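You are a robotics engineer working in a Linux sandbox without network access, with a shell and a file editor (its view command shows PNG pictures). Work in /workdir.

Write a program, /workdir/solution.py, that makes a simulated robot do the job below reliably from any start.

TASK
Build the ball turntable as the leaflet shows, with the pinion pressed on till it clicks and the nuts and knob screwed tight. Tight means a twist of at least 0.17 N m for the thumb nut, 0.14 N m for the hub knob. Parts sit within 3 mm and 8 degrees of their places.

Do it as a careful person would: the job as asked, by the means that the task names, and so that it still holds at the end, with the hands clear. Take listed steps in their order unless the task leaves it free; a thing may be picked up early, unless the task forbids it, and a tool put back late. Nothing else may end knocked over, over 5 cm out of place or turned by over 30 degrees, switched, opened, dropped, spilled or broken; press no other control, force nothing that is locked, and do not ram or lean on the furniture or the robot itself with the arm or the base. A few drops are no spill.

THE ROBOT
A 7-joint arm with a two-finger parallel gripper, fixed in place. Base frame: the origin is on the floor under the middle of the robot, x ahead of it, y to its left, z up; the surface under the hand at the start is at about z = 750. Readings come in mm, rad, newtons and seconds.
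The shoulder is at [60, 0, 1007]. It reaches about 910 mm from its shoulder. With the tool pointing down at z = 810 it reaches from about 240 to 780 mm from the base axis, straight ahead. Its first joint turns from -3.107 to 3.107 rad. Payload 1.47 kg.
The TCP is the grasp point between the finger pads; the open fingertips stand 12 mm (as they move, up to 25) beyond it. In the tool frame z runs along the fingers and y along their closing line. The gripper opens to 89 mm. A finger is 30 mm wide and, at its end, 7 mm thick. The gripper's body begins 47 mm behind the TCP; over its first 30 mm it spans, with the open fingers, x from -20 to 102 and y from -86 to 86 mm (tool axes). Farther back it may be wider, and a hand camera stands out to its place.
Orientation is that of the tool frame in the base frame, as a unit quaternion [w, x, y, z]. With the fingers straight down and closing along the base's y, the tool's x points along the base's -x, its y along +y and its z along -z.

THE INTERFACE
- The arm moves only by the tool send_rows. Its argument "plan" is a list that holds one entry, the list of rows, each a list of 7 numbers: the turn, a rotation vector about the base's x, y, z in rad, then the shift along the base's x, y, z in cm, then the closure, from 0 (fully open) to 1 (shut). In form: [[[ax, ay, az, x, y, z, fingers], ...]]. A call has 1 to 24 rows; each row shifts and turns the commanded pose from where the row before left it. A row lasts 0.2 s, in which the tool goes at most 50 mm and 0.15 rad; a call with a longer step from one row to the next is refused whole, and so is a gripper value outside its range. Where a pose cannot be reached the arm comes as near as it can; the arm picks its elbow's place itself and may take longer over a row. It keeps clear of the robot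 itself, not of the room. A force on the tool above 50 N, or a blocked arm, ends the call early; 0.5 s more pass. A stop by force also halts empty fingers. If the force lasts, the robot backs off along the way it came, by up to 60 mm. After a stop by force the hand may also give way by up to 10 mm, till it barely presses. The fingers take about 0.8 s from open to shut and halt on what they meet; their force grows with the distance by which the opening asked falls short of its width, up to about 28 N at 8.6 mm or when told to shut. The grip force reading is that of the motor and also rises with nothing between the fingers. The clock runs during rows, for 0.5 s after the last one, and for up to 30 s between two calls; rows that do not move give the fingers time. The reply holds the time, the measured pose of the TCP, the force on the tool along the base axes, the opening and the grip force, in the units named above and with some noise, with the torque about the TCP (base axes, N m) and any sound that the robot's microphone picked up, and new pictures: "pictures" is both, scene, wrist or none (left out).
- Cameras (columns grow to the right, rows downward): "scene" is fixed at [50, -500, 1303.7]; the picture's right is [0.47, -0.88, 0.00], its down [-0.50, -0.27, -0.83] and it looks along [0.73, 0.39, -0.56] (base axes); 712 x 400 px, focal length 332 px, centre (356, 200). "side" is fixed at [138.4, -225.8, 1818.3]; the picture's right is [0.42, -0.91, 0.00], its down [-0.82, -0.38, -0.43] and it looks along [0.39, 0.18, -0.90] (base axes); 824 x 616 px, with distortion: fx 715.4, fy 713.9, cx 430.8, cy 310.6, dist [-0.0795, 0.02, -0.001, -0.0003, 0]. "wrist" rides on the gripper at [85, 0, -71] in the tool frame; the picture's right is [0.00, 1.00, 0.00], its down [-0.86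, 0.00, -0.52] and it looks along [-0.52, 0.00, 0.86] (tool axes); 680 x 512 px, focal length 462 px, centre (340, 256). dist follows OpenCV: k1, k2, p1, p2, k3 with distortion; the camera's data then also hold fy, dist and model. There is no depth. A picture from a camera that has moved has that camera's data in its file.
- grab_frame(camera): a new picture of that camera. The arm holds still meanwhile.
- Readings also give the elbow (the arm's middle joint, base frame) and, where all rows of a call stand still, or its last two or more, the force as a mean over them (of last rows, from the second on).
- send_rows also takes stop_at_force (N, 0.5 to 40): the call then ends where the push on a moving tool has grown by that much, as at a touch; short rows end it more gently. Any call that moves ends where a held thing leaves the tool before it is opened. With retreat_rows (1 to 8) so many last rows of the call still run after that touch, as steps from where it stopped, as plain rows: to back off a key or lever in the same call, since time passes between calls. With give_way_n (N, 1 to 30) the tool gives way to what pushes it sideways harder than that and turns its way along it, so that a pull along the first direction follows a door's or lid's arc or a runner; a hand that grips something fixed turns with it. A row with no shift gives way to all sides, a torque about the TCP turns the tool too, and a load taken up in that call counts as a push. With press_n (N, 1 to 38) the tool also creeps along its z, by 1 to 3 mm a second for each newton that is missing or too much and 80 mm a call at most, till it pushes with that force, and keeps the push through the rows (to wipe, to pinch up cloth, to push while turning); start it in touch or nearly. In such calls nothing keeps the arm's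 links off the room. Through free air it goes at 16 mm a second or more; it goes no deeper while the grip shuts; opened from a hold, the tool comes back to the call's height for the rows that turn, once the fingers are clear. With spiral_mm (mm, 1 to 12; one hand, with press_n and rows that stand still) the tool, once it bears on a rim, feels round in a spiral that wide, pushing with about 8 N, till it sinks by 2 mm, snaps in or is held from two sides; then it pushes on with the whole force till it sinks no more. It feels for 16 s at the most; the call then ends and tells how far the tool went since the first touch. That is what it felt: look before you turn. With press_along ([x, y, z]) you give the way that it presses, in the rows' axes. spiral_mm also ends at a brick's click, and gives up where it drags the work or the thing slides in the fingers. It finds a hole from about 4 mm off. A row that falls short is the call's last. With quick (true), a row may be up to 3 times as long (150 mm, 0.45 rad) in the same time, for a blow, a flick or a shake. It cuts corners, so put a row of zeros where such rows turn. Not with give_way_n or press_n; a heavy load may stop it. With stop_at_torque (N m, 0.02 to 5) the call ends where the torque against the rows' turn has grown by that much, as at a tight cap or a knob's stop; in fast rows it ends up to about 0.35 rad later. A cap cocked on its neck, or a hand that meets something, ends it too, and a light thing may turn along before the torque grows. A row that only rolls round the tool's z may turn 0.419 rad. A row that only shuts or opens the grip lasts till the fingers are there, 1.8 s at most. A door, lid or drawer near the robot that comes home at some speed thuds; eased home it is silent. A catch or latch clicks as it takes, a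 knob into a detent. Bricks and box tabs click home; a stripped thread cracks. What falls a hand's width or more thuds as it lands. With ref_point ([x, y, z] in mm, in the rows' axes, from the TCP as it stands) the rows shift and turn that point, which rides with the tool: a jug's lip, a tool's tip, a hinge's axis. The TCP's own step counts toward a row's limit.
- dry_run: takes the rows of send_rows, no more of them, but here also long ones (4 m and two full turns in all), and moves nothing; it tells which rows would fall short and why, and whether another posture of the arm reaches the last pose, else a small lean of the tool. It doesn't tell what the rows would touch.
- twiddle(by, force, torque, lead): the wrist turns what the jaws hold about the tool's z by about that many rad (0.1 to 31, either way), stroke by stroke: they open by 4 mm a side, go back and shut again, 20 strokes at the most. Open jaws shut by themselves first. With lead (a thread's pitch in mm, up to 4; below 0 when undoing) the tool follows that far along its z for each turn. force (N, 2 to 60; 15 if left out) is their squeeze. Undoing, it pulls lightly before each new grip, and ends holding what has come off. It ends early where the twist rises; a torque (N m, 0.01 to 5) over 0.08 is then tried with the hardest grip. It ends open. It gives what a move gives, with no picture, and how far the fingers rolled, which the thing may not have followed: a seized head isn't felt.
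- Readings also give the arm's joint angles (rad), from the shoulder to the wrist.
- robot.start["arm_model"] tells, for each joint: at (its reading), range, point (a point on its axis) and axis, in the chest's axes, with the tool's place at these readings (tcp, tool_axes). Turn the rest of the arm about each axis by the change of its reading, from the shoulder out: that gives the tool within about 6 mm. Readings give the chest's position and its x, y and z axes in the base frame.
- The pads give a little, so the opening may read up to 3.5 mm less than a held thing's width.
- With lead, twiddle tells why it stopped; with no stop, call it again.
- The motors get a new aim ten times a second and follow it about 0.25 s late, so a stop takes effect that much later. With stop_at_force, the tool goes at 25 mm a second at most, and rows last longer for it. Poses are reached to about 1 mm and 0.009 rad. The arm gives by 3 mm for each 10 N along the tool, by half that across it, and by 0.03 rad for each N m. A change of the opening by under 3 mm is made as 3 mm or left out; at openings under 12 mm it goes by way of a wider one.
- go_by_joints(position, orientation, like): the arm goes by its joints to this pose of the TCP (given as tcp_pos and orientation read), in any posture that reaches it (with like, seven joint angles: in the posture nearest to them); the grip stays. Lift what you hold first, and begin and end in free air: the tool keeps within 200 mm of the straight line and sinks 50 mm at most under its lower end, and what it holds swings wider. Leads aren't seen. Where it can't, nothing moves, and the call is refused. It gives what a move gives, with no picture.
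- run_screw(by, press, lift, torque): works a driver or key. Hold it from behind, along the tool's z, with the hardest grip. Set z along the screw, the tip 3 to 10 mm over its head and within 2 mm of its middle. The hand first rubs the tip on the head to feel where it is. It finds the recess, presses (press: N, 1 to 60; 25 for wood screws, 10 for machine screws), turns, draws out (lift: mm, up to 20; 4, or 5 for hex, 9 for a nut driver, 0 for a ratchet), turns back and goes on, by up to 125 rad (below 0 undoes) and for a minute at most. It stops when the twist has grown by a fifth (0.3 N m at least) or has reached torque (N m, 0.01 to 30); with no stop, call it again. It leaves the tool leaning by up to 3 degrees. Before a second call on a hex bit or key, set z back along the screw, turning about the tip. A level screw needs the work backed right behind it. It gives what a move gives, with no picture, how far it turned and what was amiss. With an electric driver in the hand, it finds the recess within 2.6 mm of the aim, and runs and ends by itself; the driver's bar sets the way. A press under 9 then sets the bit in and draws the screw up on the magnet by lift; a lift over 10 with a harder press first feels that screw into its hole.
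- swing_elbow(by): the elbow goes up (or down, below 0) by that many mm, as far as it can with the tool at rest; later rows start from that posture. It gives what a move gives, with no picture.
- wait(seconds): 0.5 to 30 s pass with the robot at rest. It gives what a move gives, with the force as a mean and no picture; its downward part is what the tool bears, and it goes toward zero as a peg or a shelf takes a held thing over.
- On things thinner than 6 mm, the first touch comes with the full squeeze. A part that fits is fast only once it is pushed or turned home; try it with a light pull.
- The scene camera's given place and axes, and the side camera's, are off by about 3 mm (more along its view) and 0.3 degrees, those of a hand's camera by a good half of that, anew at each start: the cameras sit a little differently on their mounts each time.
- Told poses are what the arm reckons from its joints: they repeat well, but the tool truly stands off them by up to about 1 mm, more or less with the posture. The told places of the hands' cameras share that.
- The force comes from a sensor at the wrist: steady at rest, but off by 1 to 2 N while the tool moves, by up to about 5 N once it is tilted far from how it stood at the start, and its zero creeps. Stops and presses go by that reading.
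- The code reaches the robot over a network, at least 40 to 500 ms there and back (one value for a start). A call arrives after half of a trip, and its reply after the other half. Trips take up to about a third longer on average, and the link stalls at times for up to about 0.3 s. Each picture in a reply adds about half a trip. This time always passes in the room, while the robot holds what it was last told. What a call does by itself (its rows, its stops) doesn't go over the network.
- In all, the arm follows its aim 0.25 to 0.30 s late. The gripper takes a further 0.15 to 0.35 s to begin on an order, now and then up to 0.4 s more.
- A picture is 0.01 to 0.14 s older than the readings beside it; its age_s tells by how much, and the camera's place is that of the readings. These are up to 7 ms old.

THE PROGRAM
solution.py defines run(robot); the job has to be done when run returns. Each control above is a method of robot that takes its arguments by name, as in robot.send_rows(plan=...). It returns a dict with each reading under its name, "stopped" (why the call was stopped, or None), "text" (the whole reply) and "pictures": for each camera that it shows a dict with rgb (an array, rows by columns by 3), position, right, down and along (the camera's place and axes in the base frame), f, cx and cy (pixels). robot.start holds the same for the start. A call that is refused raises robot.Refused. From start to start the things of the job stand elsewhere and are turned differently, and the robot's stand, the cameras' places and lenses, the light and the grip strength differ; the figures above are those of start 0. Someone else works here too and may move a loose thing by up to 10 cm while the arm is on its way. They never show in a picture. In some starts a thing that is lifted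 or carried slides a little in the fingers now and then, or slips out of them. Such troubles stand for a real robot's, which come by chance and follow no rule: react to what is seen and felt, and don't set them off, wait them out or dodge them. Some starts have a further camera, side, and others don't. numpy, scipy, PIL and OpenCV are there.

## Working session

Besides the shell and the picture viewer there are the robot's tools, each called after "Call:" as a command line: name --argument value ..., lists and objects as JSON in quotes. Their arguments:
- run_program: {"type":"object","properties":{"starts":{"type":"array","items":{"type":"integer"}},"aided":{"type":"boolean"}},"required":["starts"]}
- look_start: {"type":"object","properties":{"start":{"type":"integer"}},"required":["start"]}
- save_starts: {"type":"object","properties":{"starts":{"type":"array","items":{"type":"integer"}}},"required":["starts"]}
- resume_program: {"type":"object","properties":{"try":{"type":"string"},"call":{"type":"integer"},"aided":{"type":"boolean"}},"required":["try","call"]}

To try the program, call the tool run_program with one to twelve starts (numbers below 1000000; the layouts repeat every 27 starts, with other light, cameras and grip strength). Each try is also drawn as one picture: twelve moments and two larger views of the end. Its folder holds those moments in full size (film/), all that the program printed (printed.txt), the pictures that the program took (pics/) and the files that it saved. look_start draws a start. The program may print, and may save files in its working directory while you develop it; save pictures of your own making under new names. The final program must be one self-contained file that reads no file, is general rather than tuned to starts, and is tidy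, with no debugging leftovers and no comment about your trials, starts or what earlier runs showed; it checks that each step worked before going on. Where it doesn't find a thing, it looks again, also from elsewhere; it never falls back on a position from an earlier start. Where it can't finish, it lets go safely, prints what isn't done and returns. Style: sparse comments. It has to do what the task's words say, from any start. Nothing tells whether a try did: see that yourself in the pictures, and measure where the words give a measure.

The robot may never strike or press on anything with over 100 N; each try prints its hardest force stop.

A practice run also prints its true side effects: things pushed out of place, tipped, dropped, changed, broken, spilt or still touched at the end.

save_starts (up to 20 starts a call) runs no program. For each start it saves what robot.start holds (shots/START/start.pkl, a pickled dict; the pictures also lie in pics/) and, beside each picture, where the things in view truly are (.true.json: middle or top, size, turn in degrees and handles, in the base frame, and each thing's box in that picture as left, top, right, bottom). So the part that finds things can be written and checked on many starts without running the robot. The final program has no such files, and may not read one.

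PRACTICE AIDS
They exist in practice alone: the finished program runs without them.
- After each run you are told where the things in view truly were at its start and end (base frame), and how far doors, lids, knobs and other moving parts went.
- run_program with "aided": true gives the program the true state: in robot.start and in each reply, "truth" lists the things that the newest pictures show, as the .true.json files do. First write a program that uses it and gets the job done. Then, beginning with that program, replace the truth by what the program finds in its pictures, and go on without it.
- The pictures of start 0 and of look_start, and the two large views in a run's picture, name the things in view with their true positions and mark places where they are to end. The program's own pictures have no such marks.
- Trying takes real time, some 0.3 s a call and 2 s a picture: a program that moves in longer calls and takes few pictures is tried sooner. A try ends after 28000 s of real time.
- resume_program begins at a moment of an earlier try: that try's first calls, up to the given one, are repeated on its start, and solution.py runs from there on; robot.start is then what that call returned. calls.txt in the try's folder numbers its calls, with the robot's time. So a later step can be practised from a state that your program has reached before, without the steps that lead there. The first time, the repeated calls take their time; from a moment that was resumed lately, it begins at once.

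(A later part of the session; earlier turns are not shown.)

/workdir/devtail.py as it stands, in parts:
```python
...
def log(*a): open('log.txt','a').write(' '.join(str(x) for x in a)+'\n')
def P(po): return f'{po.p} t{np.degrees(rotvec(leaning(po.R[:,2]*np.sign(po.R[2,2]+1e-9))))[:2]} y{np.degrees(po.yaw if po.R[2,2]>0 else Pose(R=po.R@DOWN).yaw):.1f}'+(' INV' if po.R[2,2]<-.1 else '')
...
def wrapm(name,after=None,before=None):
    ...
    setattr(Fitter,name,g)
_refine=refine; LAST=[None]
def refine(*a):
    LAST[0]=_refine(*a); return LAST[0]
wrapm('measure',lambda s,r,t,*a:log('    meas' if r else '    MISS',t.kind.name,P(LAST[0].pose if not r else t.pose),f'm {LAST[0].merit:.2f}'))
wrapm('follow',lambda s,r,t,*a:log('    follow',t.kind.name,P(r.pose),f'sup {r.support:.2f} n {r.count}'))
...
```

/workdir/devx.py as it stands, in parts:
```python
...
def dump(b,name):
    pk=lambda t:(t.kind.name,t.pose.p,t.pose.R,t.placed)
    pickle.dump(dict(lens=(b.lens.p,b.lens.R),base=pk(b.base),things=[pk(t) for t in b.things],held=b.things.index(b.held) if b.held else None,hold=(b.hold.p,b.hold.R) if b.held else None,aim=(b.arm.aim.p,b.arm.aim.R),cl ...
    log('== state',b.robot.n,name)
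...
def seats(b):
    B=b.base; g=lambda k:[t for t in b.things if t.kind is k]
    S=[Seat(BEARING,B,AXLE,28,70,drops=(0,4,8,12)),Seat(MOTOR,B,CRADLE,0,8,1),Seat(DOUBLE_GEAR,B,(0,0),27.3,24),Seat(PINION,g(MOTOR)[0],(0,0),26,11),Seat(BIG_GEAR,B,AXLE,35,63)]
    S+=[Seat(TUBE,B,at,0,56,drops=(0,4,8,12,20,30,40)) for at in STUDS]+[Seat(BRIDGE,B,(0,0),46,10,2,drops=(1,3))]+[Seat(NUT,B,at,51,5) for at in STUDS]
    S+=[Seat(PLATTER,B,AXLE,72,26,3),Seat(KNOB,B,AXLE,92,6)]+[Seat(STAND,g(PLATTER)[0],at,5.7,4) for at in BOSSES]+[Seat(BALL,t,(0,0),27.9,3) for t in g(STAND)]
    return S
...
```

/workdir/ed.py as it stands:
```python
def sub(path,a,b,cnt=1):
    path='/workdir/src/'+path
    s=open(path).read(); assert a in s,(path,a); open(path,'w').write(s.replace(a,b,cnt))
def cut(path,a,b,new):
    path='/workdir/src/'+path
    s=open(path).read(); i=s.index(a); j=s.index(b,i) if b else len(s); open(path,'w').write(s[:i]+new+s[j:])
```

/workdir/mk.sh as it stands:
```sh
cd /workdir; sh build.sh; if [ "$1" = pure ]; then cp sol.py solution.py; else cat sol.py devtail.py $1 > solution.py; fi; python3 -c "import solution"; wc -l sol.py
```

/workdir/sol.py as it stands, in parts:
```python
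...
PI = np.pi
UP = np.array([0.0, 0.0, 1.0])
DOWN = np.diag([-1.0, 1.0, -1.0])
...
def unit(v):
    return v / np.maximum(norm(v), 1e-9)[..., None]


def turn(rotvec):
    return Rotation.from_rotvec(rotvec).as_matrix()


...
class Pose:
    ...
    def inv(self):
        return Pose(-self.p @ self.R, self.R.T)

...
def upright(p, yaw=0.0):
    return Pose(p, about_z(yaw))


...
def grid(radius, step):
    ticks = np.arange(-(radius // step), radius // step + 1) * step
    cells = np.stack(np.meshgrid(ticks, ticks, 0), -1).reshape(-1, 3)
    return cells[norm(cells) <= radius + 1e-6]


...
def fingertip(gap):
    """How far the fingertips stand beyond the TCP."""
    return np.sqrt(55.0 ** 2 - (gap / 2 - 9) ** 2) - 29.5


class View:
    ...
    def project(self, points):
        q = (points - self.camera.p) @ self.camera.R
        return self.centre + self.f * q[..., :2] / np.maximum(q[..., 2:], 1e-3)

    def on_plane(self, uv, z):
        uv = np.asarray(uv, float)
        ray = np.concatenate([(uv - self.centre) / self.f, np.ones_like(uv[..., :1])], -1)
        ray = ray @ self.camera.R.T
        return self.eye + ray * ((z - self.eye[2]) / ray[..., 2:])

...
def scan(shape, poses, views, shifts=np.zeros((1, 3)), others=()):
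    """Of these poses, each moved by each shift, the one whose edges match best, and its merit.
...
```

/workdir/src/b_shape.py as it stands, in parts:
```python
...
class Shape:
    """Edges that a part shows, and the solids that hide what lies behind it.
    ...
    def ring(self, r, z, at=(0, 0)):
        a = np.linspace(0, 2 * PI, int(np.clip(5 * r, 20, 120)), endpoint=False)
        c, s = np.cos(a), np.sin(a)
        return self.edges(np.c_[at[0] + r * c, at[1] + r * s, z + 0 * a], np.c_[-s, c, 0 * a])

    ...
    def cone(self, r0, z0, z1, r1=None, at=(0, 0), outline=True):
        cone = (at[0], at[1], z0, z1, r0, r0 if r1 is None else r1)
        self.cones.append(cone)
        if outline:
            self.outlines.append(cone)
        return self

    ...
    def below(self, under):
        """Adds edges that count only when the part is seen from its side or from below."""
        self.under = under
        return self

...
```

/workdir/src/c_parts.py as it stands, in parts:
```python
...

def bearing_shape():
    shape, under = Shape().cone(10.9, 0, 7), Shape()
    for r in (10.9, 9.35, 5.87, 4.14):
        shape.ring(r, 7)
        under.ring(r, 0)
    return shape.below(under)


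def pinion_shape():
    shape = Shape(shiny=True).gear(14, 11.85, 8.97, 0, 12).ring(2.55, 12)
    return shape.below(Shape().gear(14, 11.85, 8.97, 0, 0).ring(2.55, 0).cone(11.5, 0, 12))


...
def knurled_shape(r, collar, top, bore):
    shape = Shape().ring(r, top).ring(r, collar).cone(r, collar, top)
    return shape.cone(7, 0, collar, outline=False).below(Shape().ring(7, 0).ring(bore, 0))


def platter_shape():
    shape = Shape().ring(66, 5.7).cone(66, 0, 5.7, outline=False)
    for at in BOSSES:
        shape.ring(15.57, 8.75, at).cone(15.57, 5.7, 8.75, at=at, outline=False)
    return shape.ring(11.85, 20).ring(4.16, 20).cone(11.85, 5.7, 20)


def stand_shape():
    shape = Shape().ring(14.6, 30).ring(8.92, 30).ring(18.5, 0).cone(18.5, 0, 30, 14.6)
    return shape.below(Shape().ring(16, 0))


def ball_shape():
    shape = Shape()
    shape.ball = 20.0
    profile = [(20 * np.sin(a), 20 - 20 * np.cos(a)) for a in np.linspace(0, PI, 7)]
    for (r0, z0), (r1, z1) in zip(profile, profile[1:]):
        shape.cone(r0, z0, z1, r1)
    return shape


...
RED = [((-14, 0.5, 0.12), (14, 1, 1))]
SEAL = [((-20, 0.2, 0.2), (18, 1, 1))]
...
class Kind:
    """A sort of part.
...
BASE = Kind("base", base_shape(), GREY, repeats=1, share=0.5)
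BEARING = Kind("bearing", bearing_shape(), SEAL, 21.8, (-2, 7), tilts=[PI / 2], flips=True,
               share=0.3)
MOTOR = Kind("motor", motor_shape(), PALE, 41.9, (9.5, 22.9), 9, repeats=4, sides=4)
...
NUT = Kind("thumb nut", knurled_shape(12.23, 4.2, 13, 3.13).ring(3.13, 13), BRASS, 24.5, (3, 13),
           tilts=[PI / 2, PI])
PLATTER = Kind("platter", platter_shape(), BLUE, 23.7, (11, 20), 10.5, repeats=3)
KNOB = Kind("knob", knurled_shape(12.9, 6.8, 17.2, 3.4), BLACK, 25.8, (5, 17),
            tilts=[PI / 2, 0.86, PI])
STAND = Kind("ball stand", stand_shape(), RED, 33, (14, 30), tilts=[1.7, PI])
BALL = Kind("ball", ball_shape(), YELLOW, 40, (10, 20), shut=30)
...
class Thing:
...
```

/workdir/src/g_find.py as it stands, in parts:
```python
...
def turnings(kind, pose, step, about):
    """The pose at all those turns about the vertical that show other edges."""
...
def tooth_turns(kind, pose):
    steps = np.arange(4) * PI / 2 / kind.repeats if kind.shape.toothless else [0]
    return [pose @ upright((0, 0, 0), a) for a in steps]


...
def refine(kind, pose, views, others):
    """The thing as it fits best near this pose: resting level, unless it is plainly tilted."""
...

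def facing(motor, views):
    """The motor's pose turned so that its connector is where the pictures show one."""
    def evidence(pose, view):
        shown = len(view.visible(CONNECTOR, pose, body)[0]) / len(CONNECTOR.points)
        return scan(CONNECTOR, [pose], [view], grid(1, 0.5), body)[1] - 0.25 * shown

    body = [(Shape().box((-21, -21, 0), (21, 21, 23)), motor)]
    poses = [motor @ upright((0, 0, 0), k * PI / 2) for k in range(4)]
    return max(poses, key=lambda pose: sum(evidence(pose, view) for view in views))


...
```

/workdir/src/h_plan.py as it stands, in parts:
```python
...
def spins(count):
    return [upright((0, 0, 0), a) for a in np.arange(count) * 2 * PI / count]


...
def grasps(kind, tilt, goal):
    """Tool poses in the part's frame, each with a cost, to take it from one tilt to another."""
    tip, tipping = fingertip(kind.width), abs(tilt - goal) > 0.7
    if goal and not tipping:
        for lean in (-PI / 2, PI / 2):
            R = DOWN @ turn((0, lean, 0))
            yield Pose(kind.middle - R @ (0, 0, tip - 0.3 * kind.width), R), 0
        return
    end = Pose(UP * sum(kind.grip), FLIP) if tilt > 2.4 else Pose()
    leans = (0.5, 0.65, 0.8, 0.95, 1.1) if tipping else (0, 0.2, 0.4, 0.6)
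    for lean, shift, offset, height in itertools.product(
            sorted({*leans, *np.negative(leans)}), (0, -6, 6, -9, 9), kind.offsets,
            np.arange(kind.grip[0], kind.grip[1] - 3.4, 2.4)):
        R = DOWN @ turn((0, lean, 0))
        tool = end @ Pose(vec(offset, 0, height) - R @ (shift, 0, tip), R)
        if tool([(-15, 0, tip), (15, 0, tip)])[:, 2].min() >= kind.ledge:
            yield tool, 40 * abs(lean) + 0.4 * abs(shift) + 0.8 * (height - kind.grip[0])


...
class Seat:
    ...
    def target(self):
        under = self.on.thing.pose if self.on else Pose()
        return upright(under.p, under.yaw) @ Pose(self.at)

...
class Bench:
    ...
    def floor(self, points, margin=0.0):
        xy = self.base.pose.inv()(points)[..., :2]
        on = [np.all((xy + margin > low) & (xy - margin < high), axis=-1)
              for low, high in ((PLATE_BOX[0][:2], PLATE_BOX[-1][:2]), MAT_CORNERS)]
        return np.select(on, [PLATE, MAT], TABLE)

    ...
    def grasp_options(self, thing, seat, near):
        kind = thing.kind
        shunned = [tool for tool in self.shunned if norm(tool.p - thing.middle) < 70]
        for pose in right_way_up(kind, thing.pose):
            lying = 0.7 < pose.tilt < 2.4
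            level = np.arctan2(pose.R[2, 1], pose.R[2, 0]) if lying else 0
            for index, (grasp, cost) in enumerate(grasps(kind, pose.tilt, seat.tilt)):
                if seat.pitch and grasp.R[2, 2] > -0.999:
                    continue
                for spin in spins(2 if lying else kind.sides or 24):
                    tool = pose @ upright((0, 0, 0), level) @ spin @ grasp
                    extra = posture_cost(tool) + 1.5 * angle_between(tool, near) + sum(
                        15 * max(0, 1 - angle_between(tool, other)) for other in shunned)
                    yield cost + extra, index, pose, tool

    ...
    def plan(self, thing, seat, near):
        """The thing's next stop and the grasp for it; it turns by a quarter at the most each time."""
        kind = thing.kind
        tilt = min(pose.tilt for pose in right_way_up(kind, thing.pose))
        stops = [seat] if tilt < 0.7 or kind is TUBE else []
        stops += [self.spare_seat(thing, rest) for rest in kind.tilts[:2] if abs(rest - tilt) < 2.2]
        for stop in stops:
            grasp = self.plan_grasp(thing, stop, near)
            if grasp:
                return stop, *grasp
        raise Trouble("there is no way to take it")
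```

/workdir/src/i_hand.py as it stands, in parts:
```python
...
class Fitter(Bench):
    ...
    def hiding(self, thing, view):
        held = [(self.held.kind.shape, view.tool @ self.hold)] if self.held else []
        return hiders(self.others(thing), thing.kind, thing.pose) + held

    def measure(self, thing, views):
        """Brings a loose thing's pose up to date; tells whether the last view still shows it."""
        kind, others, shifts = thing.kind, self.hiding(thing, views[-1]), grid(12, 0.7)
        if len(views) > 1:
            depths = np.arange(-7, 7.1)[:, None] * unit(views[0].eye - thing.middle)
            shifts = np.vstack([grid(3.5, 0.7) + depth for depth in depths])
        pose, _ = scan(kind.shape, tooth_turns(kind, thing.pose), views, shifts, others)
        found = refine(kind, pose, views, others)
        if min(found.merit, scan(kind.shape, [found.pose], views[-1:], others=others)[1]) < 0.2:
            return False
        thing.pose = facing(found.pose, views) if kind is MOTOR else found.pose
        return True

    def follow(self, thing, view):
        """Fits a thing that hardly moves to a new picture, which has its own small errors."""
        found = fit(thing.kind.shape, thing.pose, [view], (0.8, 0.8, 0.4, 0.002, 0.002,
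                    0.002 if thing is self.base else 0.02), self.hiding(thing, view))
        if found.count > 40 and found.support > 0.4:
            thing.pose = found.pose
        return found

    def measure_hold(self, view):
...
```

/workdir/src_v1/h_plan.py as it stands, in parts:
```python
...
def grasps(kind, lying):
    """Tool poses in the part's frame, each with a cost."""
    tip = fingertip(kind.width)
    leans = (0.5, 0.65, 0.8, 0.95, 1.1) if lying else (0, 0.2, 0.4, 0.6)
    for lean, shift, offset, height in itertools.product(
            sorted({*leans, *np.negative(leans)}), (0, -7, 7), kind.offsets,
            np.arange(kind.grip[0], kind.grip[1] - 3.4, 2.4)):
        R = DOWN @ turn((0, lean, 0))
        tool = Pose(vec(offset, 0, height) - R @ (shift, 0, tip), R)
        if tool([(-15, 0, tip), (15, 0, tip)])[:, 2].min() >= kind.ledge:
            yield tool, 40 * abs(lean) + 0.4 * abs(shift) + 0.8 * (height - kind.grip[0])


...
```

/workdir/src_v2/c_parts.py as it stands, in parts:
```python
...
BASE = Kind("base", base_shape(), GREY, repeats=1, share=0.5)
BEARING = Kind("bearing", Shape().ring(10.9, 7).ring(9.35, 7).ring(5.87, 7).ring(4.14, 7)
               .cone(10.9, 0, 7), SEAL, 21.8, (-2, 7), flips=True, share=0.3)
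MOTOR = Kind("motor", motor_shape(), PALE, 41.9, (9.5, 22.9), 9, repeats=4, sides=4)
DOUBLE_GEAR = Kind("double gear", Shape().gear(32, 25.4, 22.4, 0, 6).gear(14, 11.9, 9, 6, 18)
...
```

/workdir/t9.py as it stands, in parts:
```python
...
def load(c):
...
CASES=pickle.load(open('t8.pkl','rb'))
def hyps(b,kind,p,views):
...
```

View /workdir/pics/x.png

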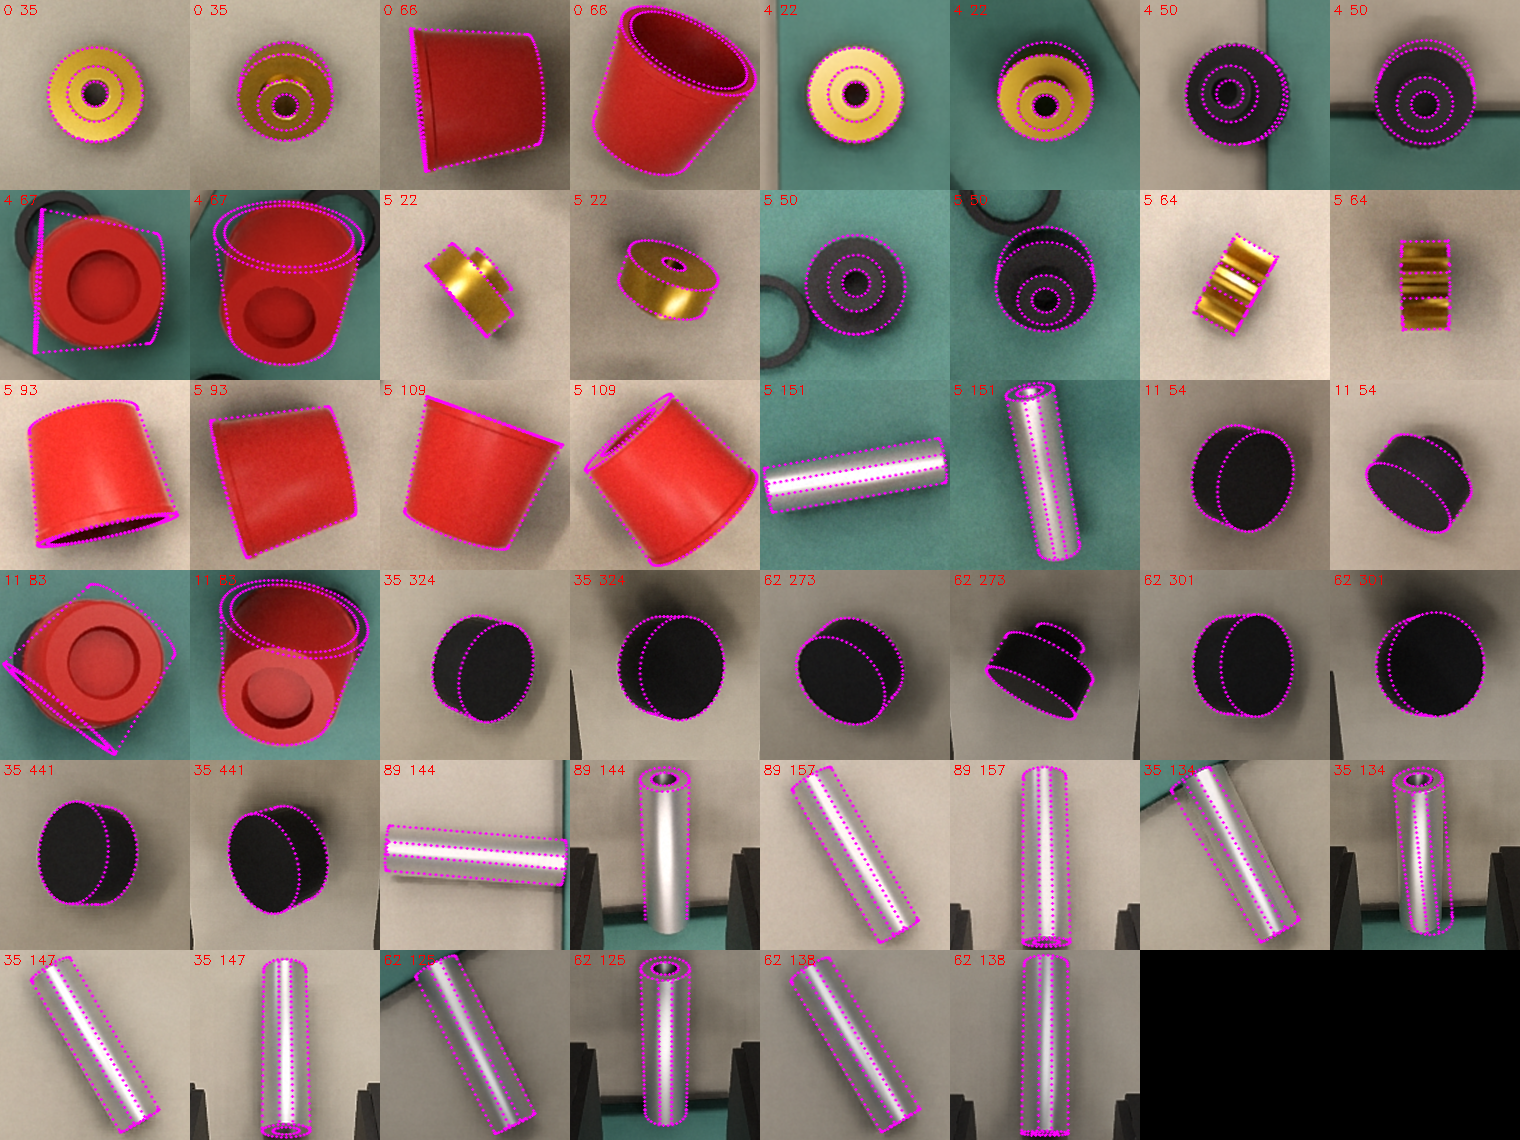

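```bash
cd /workdir && python3 - <<'E'
import pickle
C=pickle.load(open('t8.pkl','rb'))
for c in C:
    if (c['s'],c['ns'][1]) in((4,67),(11,83)): c['t']=0
pickle.dump(C,open('t8.pkl','wb'))
E
cat > e.py <<'E'
from ed import *
cut('c_parts.py','    shape = Shape().ring(r, top).ring(r, collar)','def platter_shape','''    shape = Shape().ring(r, top).ring(r, collar).cone(r, collar, top).ring(bore, 0)
    return shape.cone(7, 0, collar, outline=False).below(Shape().ring(7, 0))


''')
E
python3 e.py; sh mk.sh; cat > v.py <<'E'
from t9 import *
import collections
S=collections.defaultdict(list)
for c in CASES:
    b,vs,kind=load(c)
    H=hyps(b,kind,c['p'],vs); m=[t.merit for t,f in H]
    k=int(np.argmin(abs(np.array(kind.tilts)-c['t'])))
    alt=max(x for j,x in enumerate(m) if j!=k and kind.tilts[j]!=PI) if c['t']!=PI else 0
    e=[round(float(scan(kind.shape.under,[H[-1][0].pose],[v],grid(.7,.35))[1]),2) for v in vs] if kind.tilts[-1]==PI else None
    if c['t']==PI: print(c['s'],c['name'],e,np.round(m,2))
    else: S[c['name'],round(c['t'],1)].append((m[k],m[k]-alt,m[k]-m[-1],*(e or (0,0))))
for k in sorted(S):
    a=np.array(S[k]); print(k,len(a),'merit',a[:,0].min().round(2),'margin',np.sort(a[:,1])[:3],'vs inv',np.sort(a[:,2])[:3],'collar',np.sort(a[:,3])[-3:],np.sort(a[:,4])[-3:])
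E
time python3 v.py
```

```text
1606 sol.py
0 thumb nut [0.37, 0.27] [0.61 0.19 0.58]
4 thumb nut [0.37, 0.37] [0.69 0.21 0.67]
4 knob [0.2, 0.27] [0.53 0.2  0.37 0.39]
5 knob [0.26, 0.23] [0.48 0.14 0.29 0.46]
('ball stand', 0) 41 merit 0.46 margin [0.21 0.23 0.24] vs inv [0.17 0.21 0.22] collar [0.67 0.67 0.69] [0.46 0.61 0.61]
('ball stand', 1.7) 3 merit 0.53 margin [0.36 0.38 0.39] vs inv [0.26 0.36 0.41] collar [0.22 0.31 0.32] [0.21 0.26 0.31]
('bearing', 0) 16 merit 0.4 margin [-0.01  0.03  0.03] vs inv [-0.01  0.03  0.03] collar [0. 0. 0.] [0. 0. 0.]
('knob', 0) 11 merit 0.39 margin [0.07 0.08 0.08] vs inv [0.16 0.17 0.18] collar [0.02 0.02 0.04] [0.03 0.03 0.08]
('knob', 0.9) 5 merit 0.54 margin [0.06 0.07 0.1 ] vs inv [0.26 0.31 0.33] collar [0.02 0.04 0.04] [0.02 0.05 0.05]
('pinion', 0) 16 merit 0.14 margin [0.06 0.28 0.47] vs inv [0.06 0.28 0.47] collar [0. 0. 0.] [0. 0. 0.]
('pinion', 1.6) 1 merit 0.49 margin [0.46] vs inv [0.] collar [0.] [0.]
('spacer tube', 0) 29 merit 0.59 margin [0.55 0.58 0.61] vs inv [0.55 0.58 0.61] collar [0. 0. 0.] [0. 0. 0.]
('spacer tube', 1.6) 7 merit 0.37 margin [0.33 0.33 0.33] vs inv [0. 0. 0.] collar [0. 0. 0.] [0. 0. 0.]
('thumb nut', 0) 27 merit 0.61 margin [0.41 0.43 0.45] vs inv [0.17 0.18 0.21] collar [0.02 0.03 0.03] [0.03 0.03 0.04]
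('thumb nut', 1.6) 1 merit 0.5 margin [0.29] vs inv [0.38] collar [0.34] [0.15]
real	1m43.118s
user	1m40.243s
sys	0m1.088s
```

```bash
cd /workdir && cat > e.py <<'E'
from ed import *
cut('c_parts.py','def bearing_shape','def pinion_shape','')
cut('c_parts.py','BEARING = ','MOTOR = ','''BEARING = Kind("bearing", Shape().ring(10.9, 7).ring(9.35, 7).ring(5.87, 7).ring(4.14, 7)
               .cone(10.9, 0, 7), SEAL, 21.8, (-2, 7), flips=True, share=0.3)
''')
cut('c_parts.py','def stand_shape','def ball_shape','')
sub('c_parts.py','STAND = Kind("ball stand", stand_shape(), RED, 33, (14, 30), tilts=[1.7, PI])','''STAND = Kind("ball stand", Shape().ring(14.6, 30).ring(8.92, 30).ring(18.5, 0).ring(16, 0)
             .cone(18.5, 0, 30, 14.6), RED, 33, (14, 30), tilts=[1.7, PI])''')
sub('g_find.py','def facing(motor','''def locate(kind, poses, views, others):
    """The thing near one of these poses: found in the first view, then by its depth in all."""
    pose, _ = scan(kind.shape, poses, views[:1], grid(12, 0.75), others)
    if len(views) > 1:
        depths = np.arange(-7, 7.1)[:, None] * unit(views[0].eye - pose(kind.middle))
        shifts = np.vstack([grid(3.5, 0.7) + depth for depth in depths])
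        pose, _ = scan(kind.shape, tooth_turns(kind, pose), views, shifts, others)
    thing = refine(kind, pose, views, others)
    if kind is MOTOR:
        thing.pose = facing(thing.pose, views)
    if kind in (NUT, KNOB) and thing.pose.tilt > 2.4:  # only its collar tells that it's inverted
        collar = scan(kind.shape.under, [thing.pose], views, grid(0.7, 0.35))[1]
        thing.merit *= np.clip(collar / 0.13, 0, 2)
    return thing


def facing(motor''')
cut('i_hand.py','    def measure(self','    def follow','''    def measure(self, thing, views):
        """Brings a loose thing's pose up to date; tells whether the last view still shows it.

        A thing that can tip over is tried in each of the ways that it may rest.
        """
        kind, others = thing.kind, self.hiding(thing, views[-1])
        best = locate(kind, tooth_turns(kind, thing.pose), views, others)
        bar = best.merit + (0.02 if len(views) > 1 else 0.08)
        for rest in map(kind.resting, kind.tilts if len(kind.tilts) > 1 else ()):
            spot = views[0].on_plane(views[0].project(thing.middle),
                                     self.floor(thing.middle) + rest(kind.middle)[2])
            rest.p += spot - rest(kind.middle)
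            other = locate(kind, turnings(kind, rest, 1.2, kind.middle), views, others)
            if other.merit > bar:
                best, bar = other, other.merit
        if min(best.merit, scan(kind.shape, [best.pose], views[-1:], others=others)[1]) < 0.2:
            return False
        thing.pose = best.pose
        return True

''')
sub('h_plan.py','''        for lean in (-PI / 2, PI / 2):
            R = DOWN @ turn((0, lean, 0))
            yield Pose(kind.middle - R @ (0, 0, tip - 0.3 * kind.width), R), 0''','''        for side, lean in itertools.product((-1, 1), (0, -0.4, 0.4)):
            R = DOWN @ turn((0, side * PI / 2 + lean, 0))
            yield Pose(UP * np.mean(kind.grip) - R @ (0, 0, tip - 0.2 * kind.width), R), 0''')
cut('h_plan.py','            lying = 0.7 < pose.tilt','                    extra = posture_cost','''            sides = spins(kind.sides or 24)
            if 0.7 < pose.tilt < 2.4:
                level = np.arctan2(pose.R[2, 1], pose.R[2, 0])
                sides = [upright((0, 0, 0), level + side + roll)
                         for side in (0, PI) for roll in (0, -0.25, 0.25, -0.5, 0.5)]
            for index, (grasp, cost) in enumerate(grasps(kind, pose.tilt, seat.tilt)):
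                if seat.pitch and grasp.R[2, 2] > -0.999:
                    continue
                for side in sides:
                    tool = pose @ side @ grasp
''')
sub('h_plan.py','''    leans = (0.5, 0.65, 0.8, 0.95, 1.1) if tipping else (0, 0.2, 0.4, 0.6)''','''    leans = (0.5, 0.65, 0.8, 0.95, 1.1) if abs(tilt - goal) > 1.1 else (0, 0.2, 0.4, 0.6)''')
sub('h_plan.py','''    tip, tipping = fingertip(kind.width), abs(tilt - goal) > 0.7
    if goal and not tipping:''','''    tip = fingertip(kind.width)
    if goal and abs(tilt - goal) < 0.4:''')
sub('h_plan.py','stops = [seat] if tilt < 0.7 or','stops = [seat] if tilt < 1.1 or')
E
python3 e.py; sed -i "s/^_refine=refine; LAST=\[None\]/LAST=[None]; _locate=locate/; s/^def refine(\*a):/def locate(*a):/; s/    LAST\[0\]=_refine(\*a); return LAST\[0\]/    LAST.append(_locate(*a)); return LAST[-1]/" devtail.py
python3 - <<'E'
s=open('/workdir/devtail.py').read()
i=s.index("wrapm('measure',"); j=s.index("\n",i)
s=s[:i]+"""wrapm('measure',lambda s,r,t,*a:log('    meas' if r else '    MISS',t.kind.name,P(LAST[0].pose if not r else t.pose),f'tilt {t.pose.tilt:.2f} m',*[f'{x.merit:.2f}' for x in LAST]),lambda *a:LAST.clear())"""+s[j:]
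open('/workdir/devtail.py','w').write(s)
E
sh mk.sh; cat > t10.py <<'E'
from t9 import *
import collections
bad=0
for c in CASES:
    if not eval(sys.argv[1]): continue
    b,vs,kind=load(c); b.held=None
    # start from the wrong (upright) guess for tipped, as after a survey
    t=Thing(kind,Pose(c['p']-kind.middle)); res=[]
    for n in (1,2):
        ok=b.measure(t,vs[:n]); res.append((ok,round(t.pose.tilt,2)))
    good=ok and abs(t.pose.tilt-c['t'])<0.35
    s=''
    if c['t']:
        b.things.append(t); seat=next(x for x in b.seats if x.kind is kind)
        for x in b.seats[1:]:
            if x.kind in(MOTOR,PLATTER): x.thing=Thing(x.kind,x.target())
        t0=time.time()
        try:
            stop,pose,tool,op=b.plan(t,seat,vs[-1].tool); h=tool.inv()@pose
            s=f"{'seat' if stop is seat else stop.tilt} lean {np.arccos(-tool.R[2,2]):.2f} rel {np.arccos(abs(h.R[2,2])):.2f} hold {h.p.round(1)} {time.time()-t0:.1f}s"
        except Trouble: s='NO PLAN'
    if c['t'] or not good or abs(res[0][1]-c['t'])>.35: print(c['run'],c['s'],c['ns'],c['name'],round(c['t'],2),res,'' if good else 'BAD',s,flush=True)
E
(python3 t10.py "c['t']>0" > o1.txt 2>&1 &  python3 t10.py "c['t']==0 and c['name']!='bearing'" > o2.txt 2>&1; wait); cat o1.txt o2.txt | sed 's/np.float64//g'
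```

```text
1620 sol.py
021 0 [34, 35] thumb nut 3.14 [(True, (3.08)), (True, (3.11))]  NO PLAN
021 0 [65, 66] ball stand 1.7 [(True, (1.7)), (True, (1.7))]  0 lean 0.65 rel 1.10 hold [-10.8  -0.   33.5] 0.8s
021 4 [20, 22] thumb nut 3.14 [(True, (3.14)), (True, (3.14))]  1.5707963267948966 lean 0.65 rel 0.65 hold [ 1.   0.  18.9] 1.3s
021 4 [49, 50] knob 3.14 [(True, (0.08)), (True, (0.2))] BAD seat lean 0.20 rel 0.00 hold [ 0.   0.  35.2] 0.3s
021 5 [20, 22] thumb nut 1.57 [(True, (1.59)), (True, (1.57))]  1.5707963267948966 lean 0.00 rel 1.57 hold [-8.   0.  20.5] 0.3s
021 5 [47, 50] knob 3.14 [(True, (3.14)), (True, (3.14))]  1.5707963267948966 lean 0.50 rel 0.50 hold [-4.7 -0.  16.8] 2.9s
021 5 [62, 64] pinion 1.57 [(True, (1.57)), (True, (1.57))]  0 lean 0.62 rel 0.95 hold [-11.1   0.   29.2] 0.5s
021 5 [92, 93] ball stand 1.7 [(True, (1.7)), (True, (1.7))]  0 lean 1.05 rel 0.65 hold [ 2.5  0.  36.1] 1.8s
021 5 [106, 109] ball stand 1.7 [(True, (1.71)), (True, (1.7))]  0 lean 0.60 rel 1.10 hold [-12.5   0.   31.3] 1.5s
021 5 [150, 151] spacer tube 1.57 [(True, (1.59)), (True, (1.59))]  seat lean 0.45 rel 1.10 hold [-23.4   0.   40.4] 2.2s
021 11 [53, 54] knob 0.86 [(True, (0.0)), (True, (0.77))]  0 lean 0.17 rel 0.60 hold [ 8.8 -0.  29.5] 0.9s
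019 35 [323, 324] knob 0.86 [(True, (0.0)), (True, (0.8))]  0 lean 0.26 rel 0.60 hold [-5.5  0.  33.4] 1.3s
/workdir/t10.py:20: RuntimeWarning: invalid value encountered in arccos
  s=f"{'seat' if stop is seat else stop.tilt} lean {np.arccos(-tool.R[2,2]):.2f} rel {np.arccos(abs(h.R[2,2])):.2f} hold {h.p.round(1)} {time.time()-t0:.1f}s"
019 62 [272, 273] knob 0.86 [(True, (0.0)), (True, (0.76))]  seat lean 0.76 rel nan hold [ 0.   0.  32.8] 1.0s
019 62 [300, 301] knob 0.86 [(True, (0.0)), (True, (0.77))]  0 lean 0.23 rel 0.60 hold [-5.5  0.  33.4] 1.1s
019 35 [440, 441] knob 0.86 [(True, (0.05)), (True, (0.81))]  0 lean 0.43 rel 0.40 hold [-3.1 -0.  32.2] 1.2s
020 89 [143, 144] spacer tube 1.57 [(True, (1.57)), (True, (1.57))]  seat lean 0.47 rel 1.10 hold [20.4  0.  40.4] 0.7s
020 89 [156, 157] spacer tube 1.57 [(True, (1.59)), (True, (1.59))]  seat lean 1.05 rel 0.50 hold [ 6.8  0.  54.4] 13.4s
019 35 [130, 134] spacer tube 1.57 [(True, (1.49)), (True, (1.51))]  seat lean 0.53 rel 1.10 hold [20.4  0.  40.4] 1.0s
019 35 [146, 147] spacer tube 1.57 [(True, (1.57)), (True, (1.61))]  seat lean 1.04 rel 0.50 hold [ 6.8  0.  54.4] 18.4s
019 62 [120, 125] spacer tube 1.57 [(True, (1.5)), (True, (1.57))]  seat lean 0.47 rel 1.10 hold [20.4  0.  40.4] 0.8s
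019 62 [137, 138] spacer tube 1.57 [(True, (1.57)), (True, (1.57))]  seat lean 1.07 rel 0.50 hold [10.3 -0.  60.7] 13.4s
020 75 [67, 68] pinion 0 [(True, (0.54)), (True, (0.55))] BAD 
020 77 [63, 65] pinion 0 [(True, (0.52)), (True, (0.53))] BAD 
```

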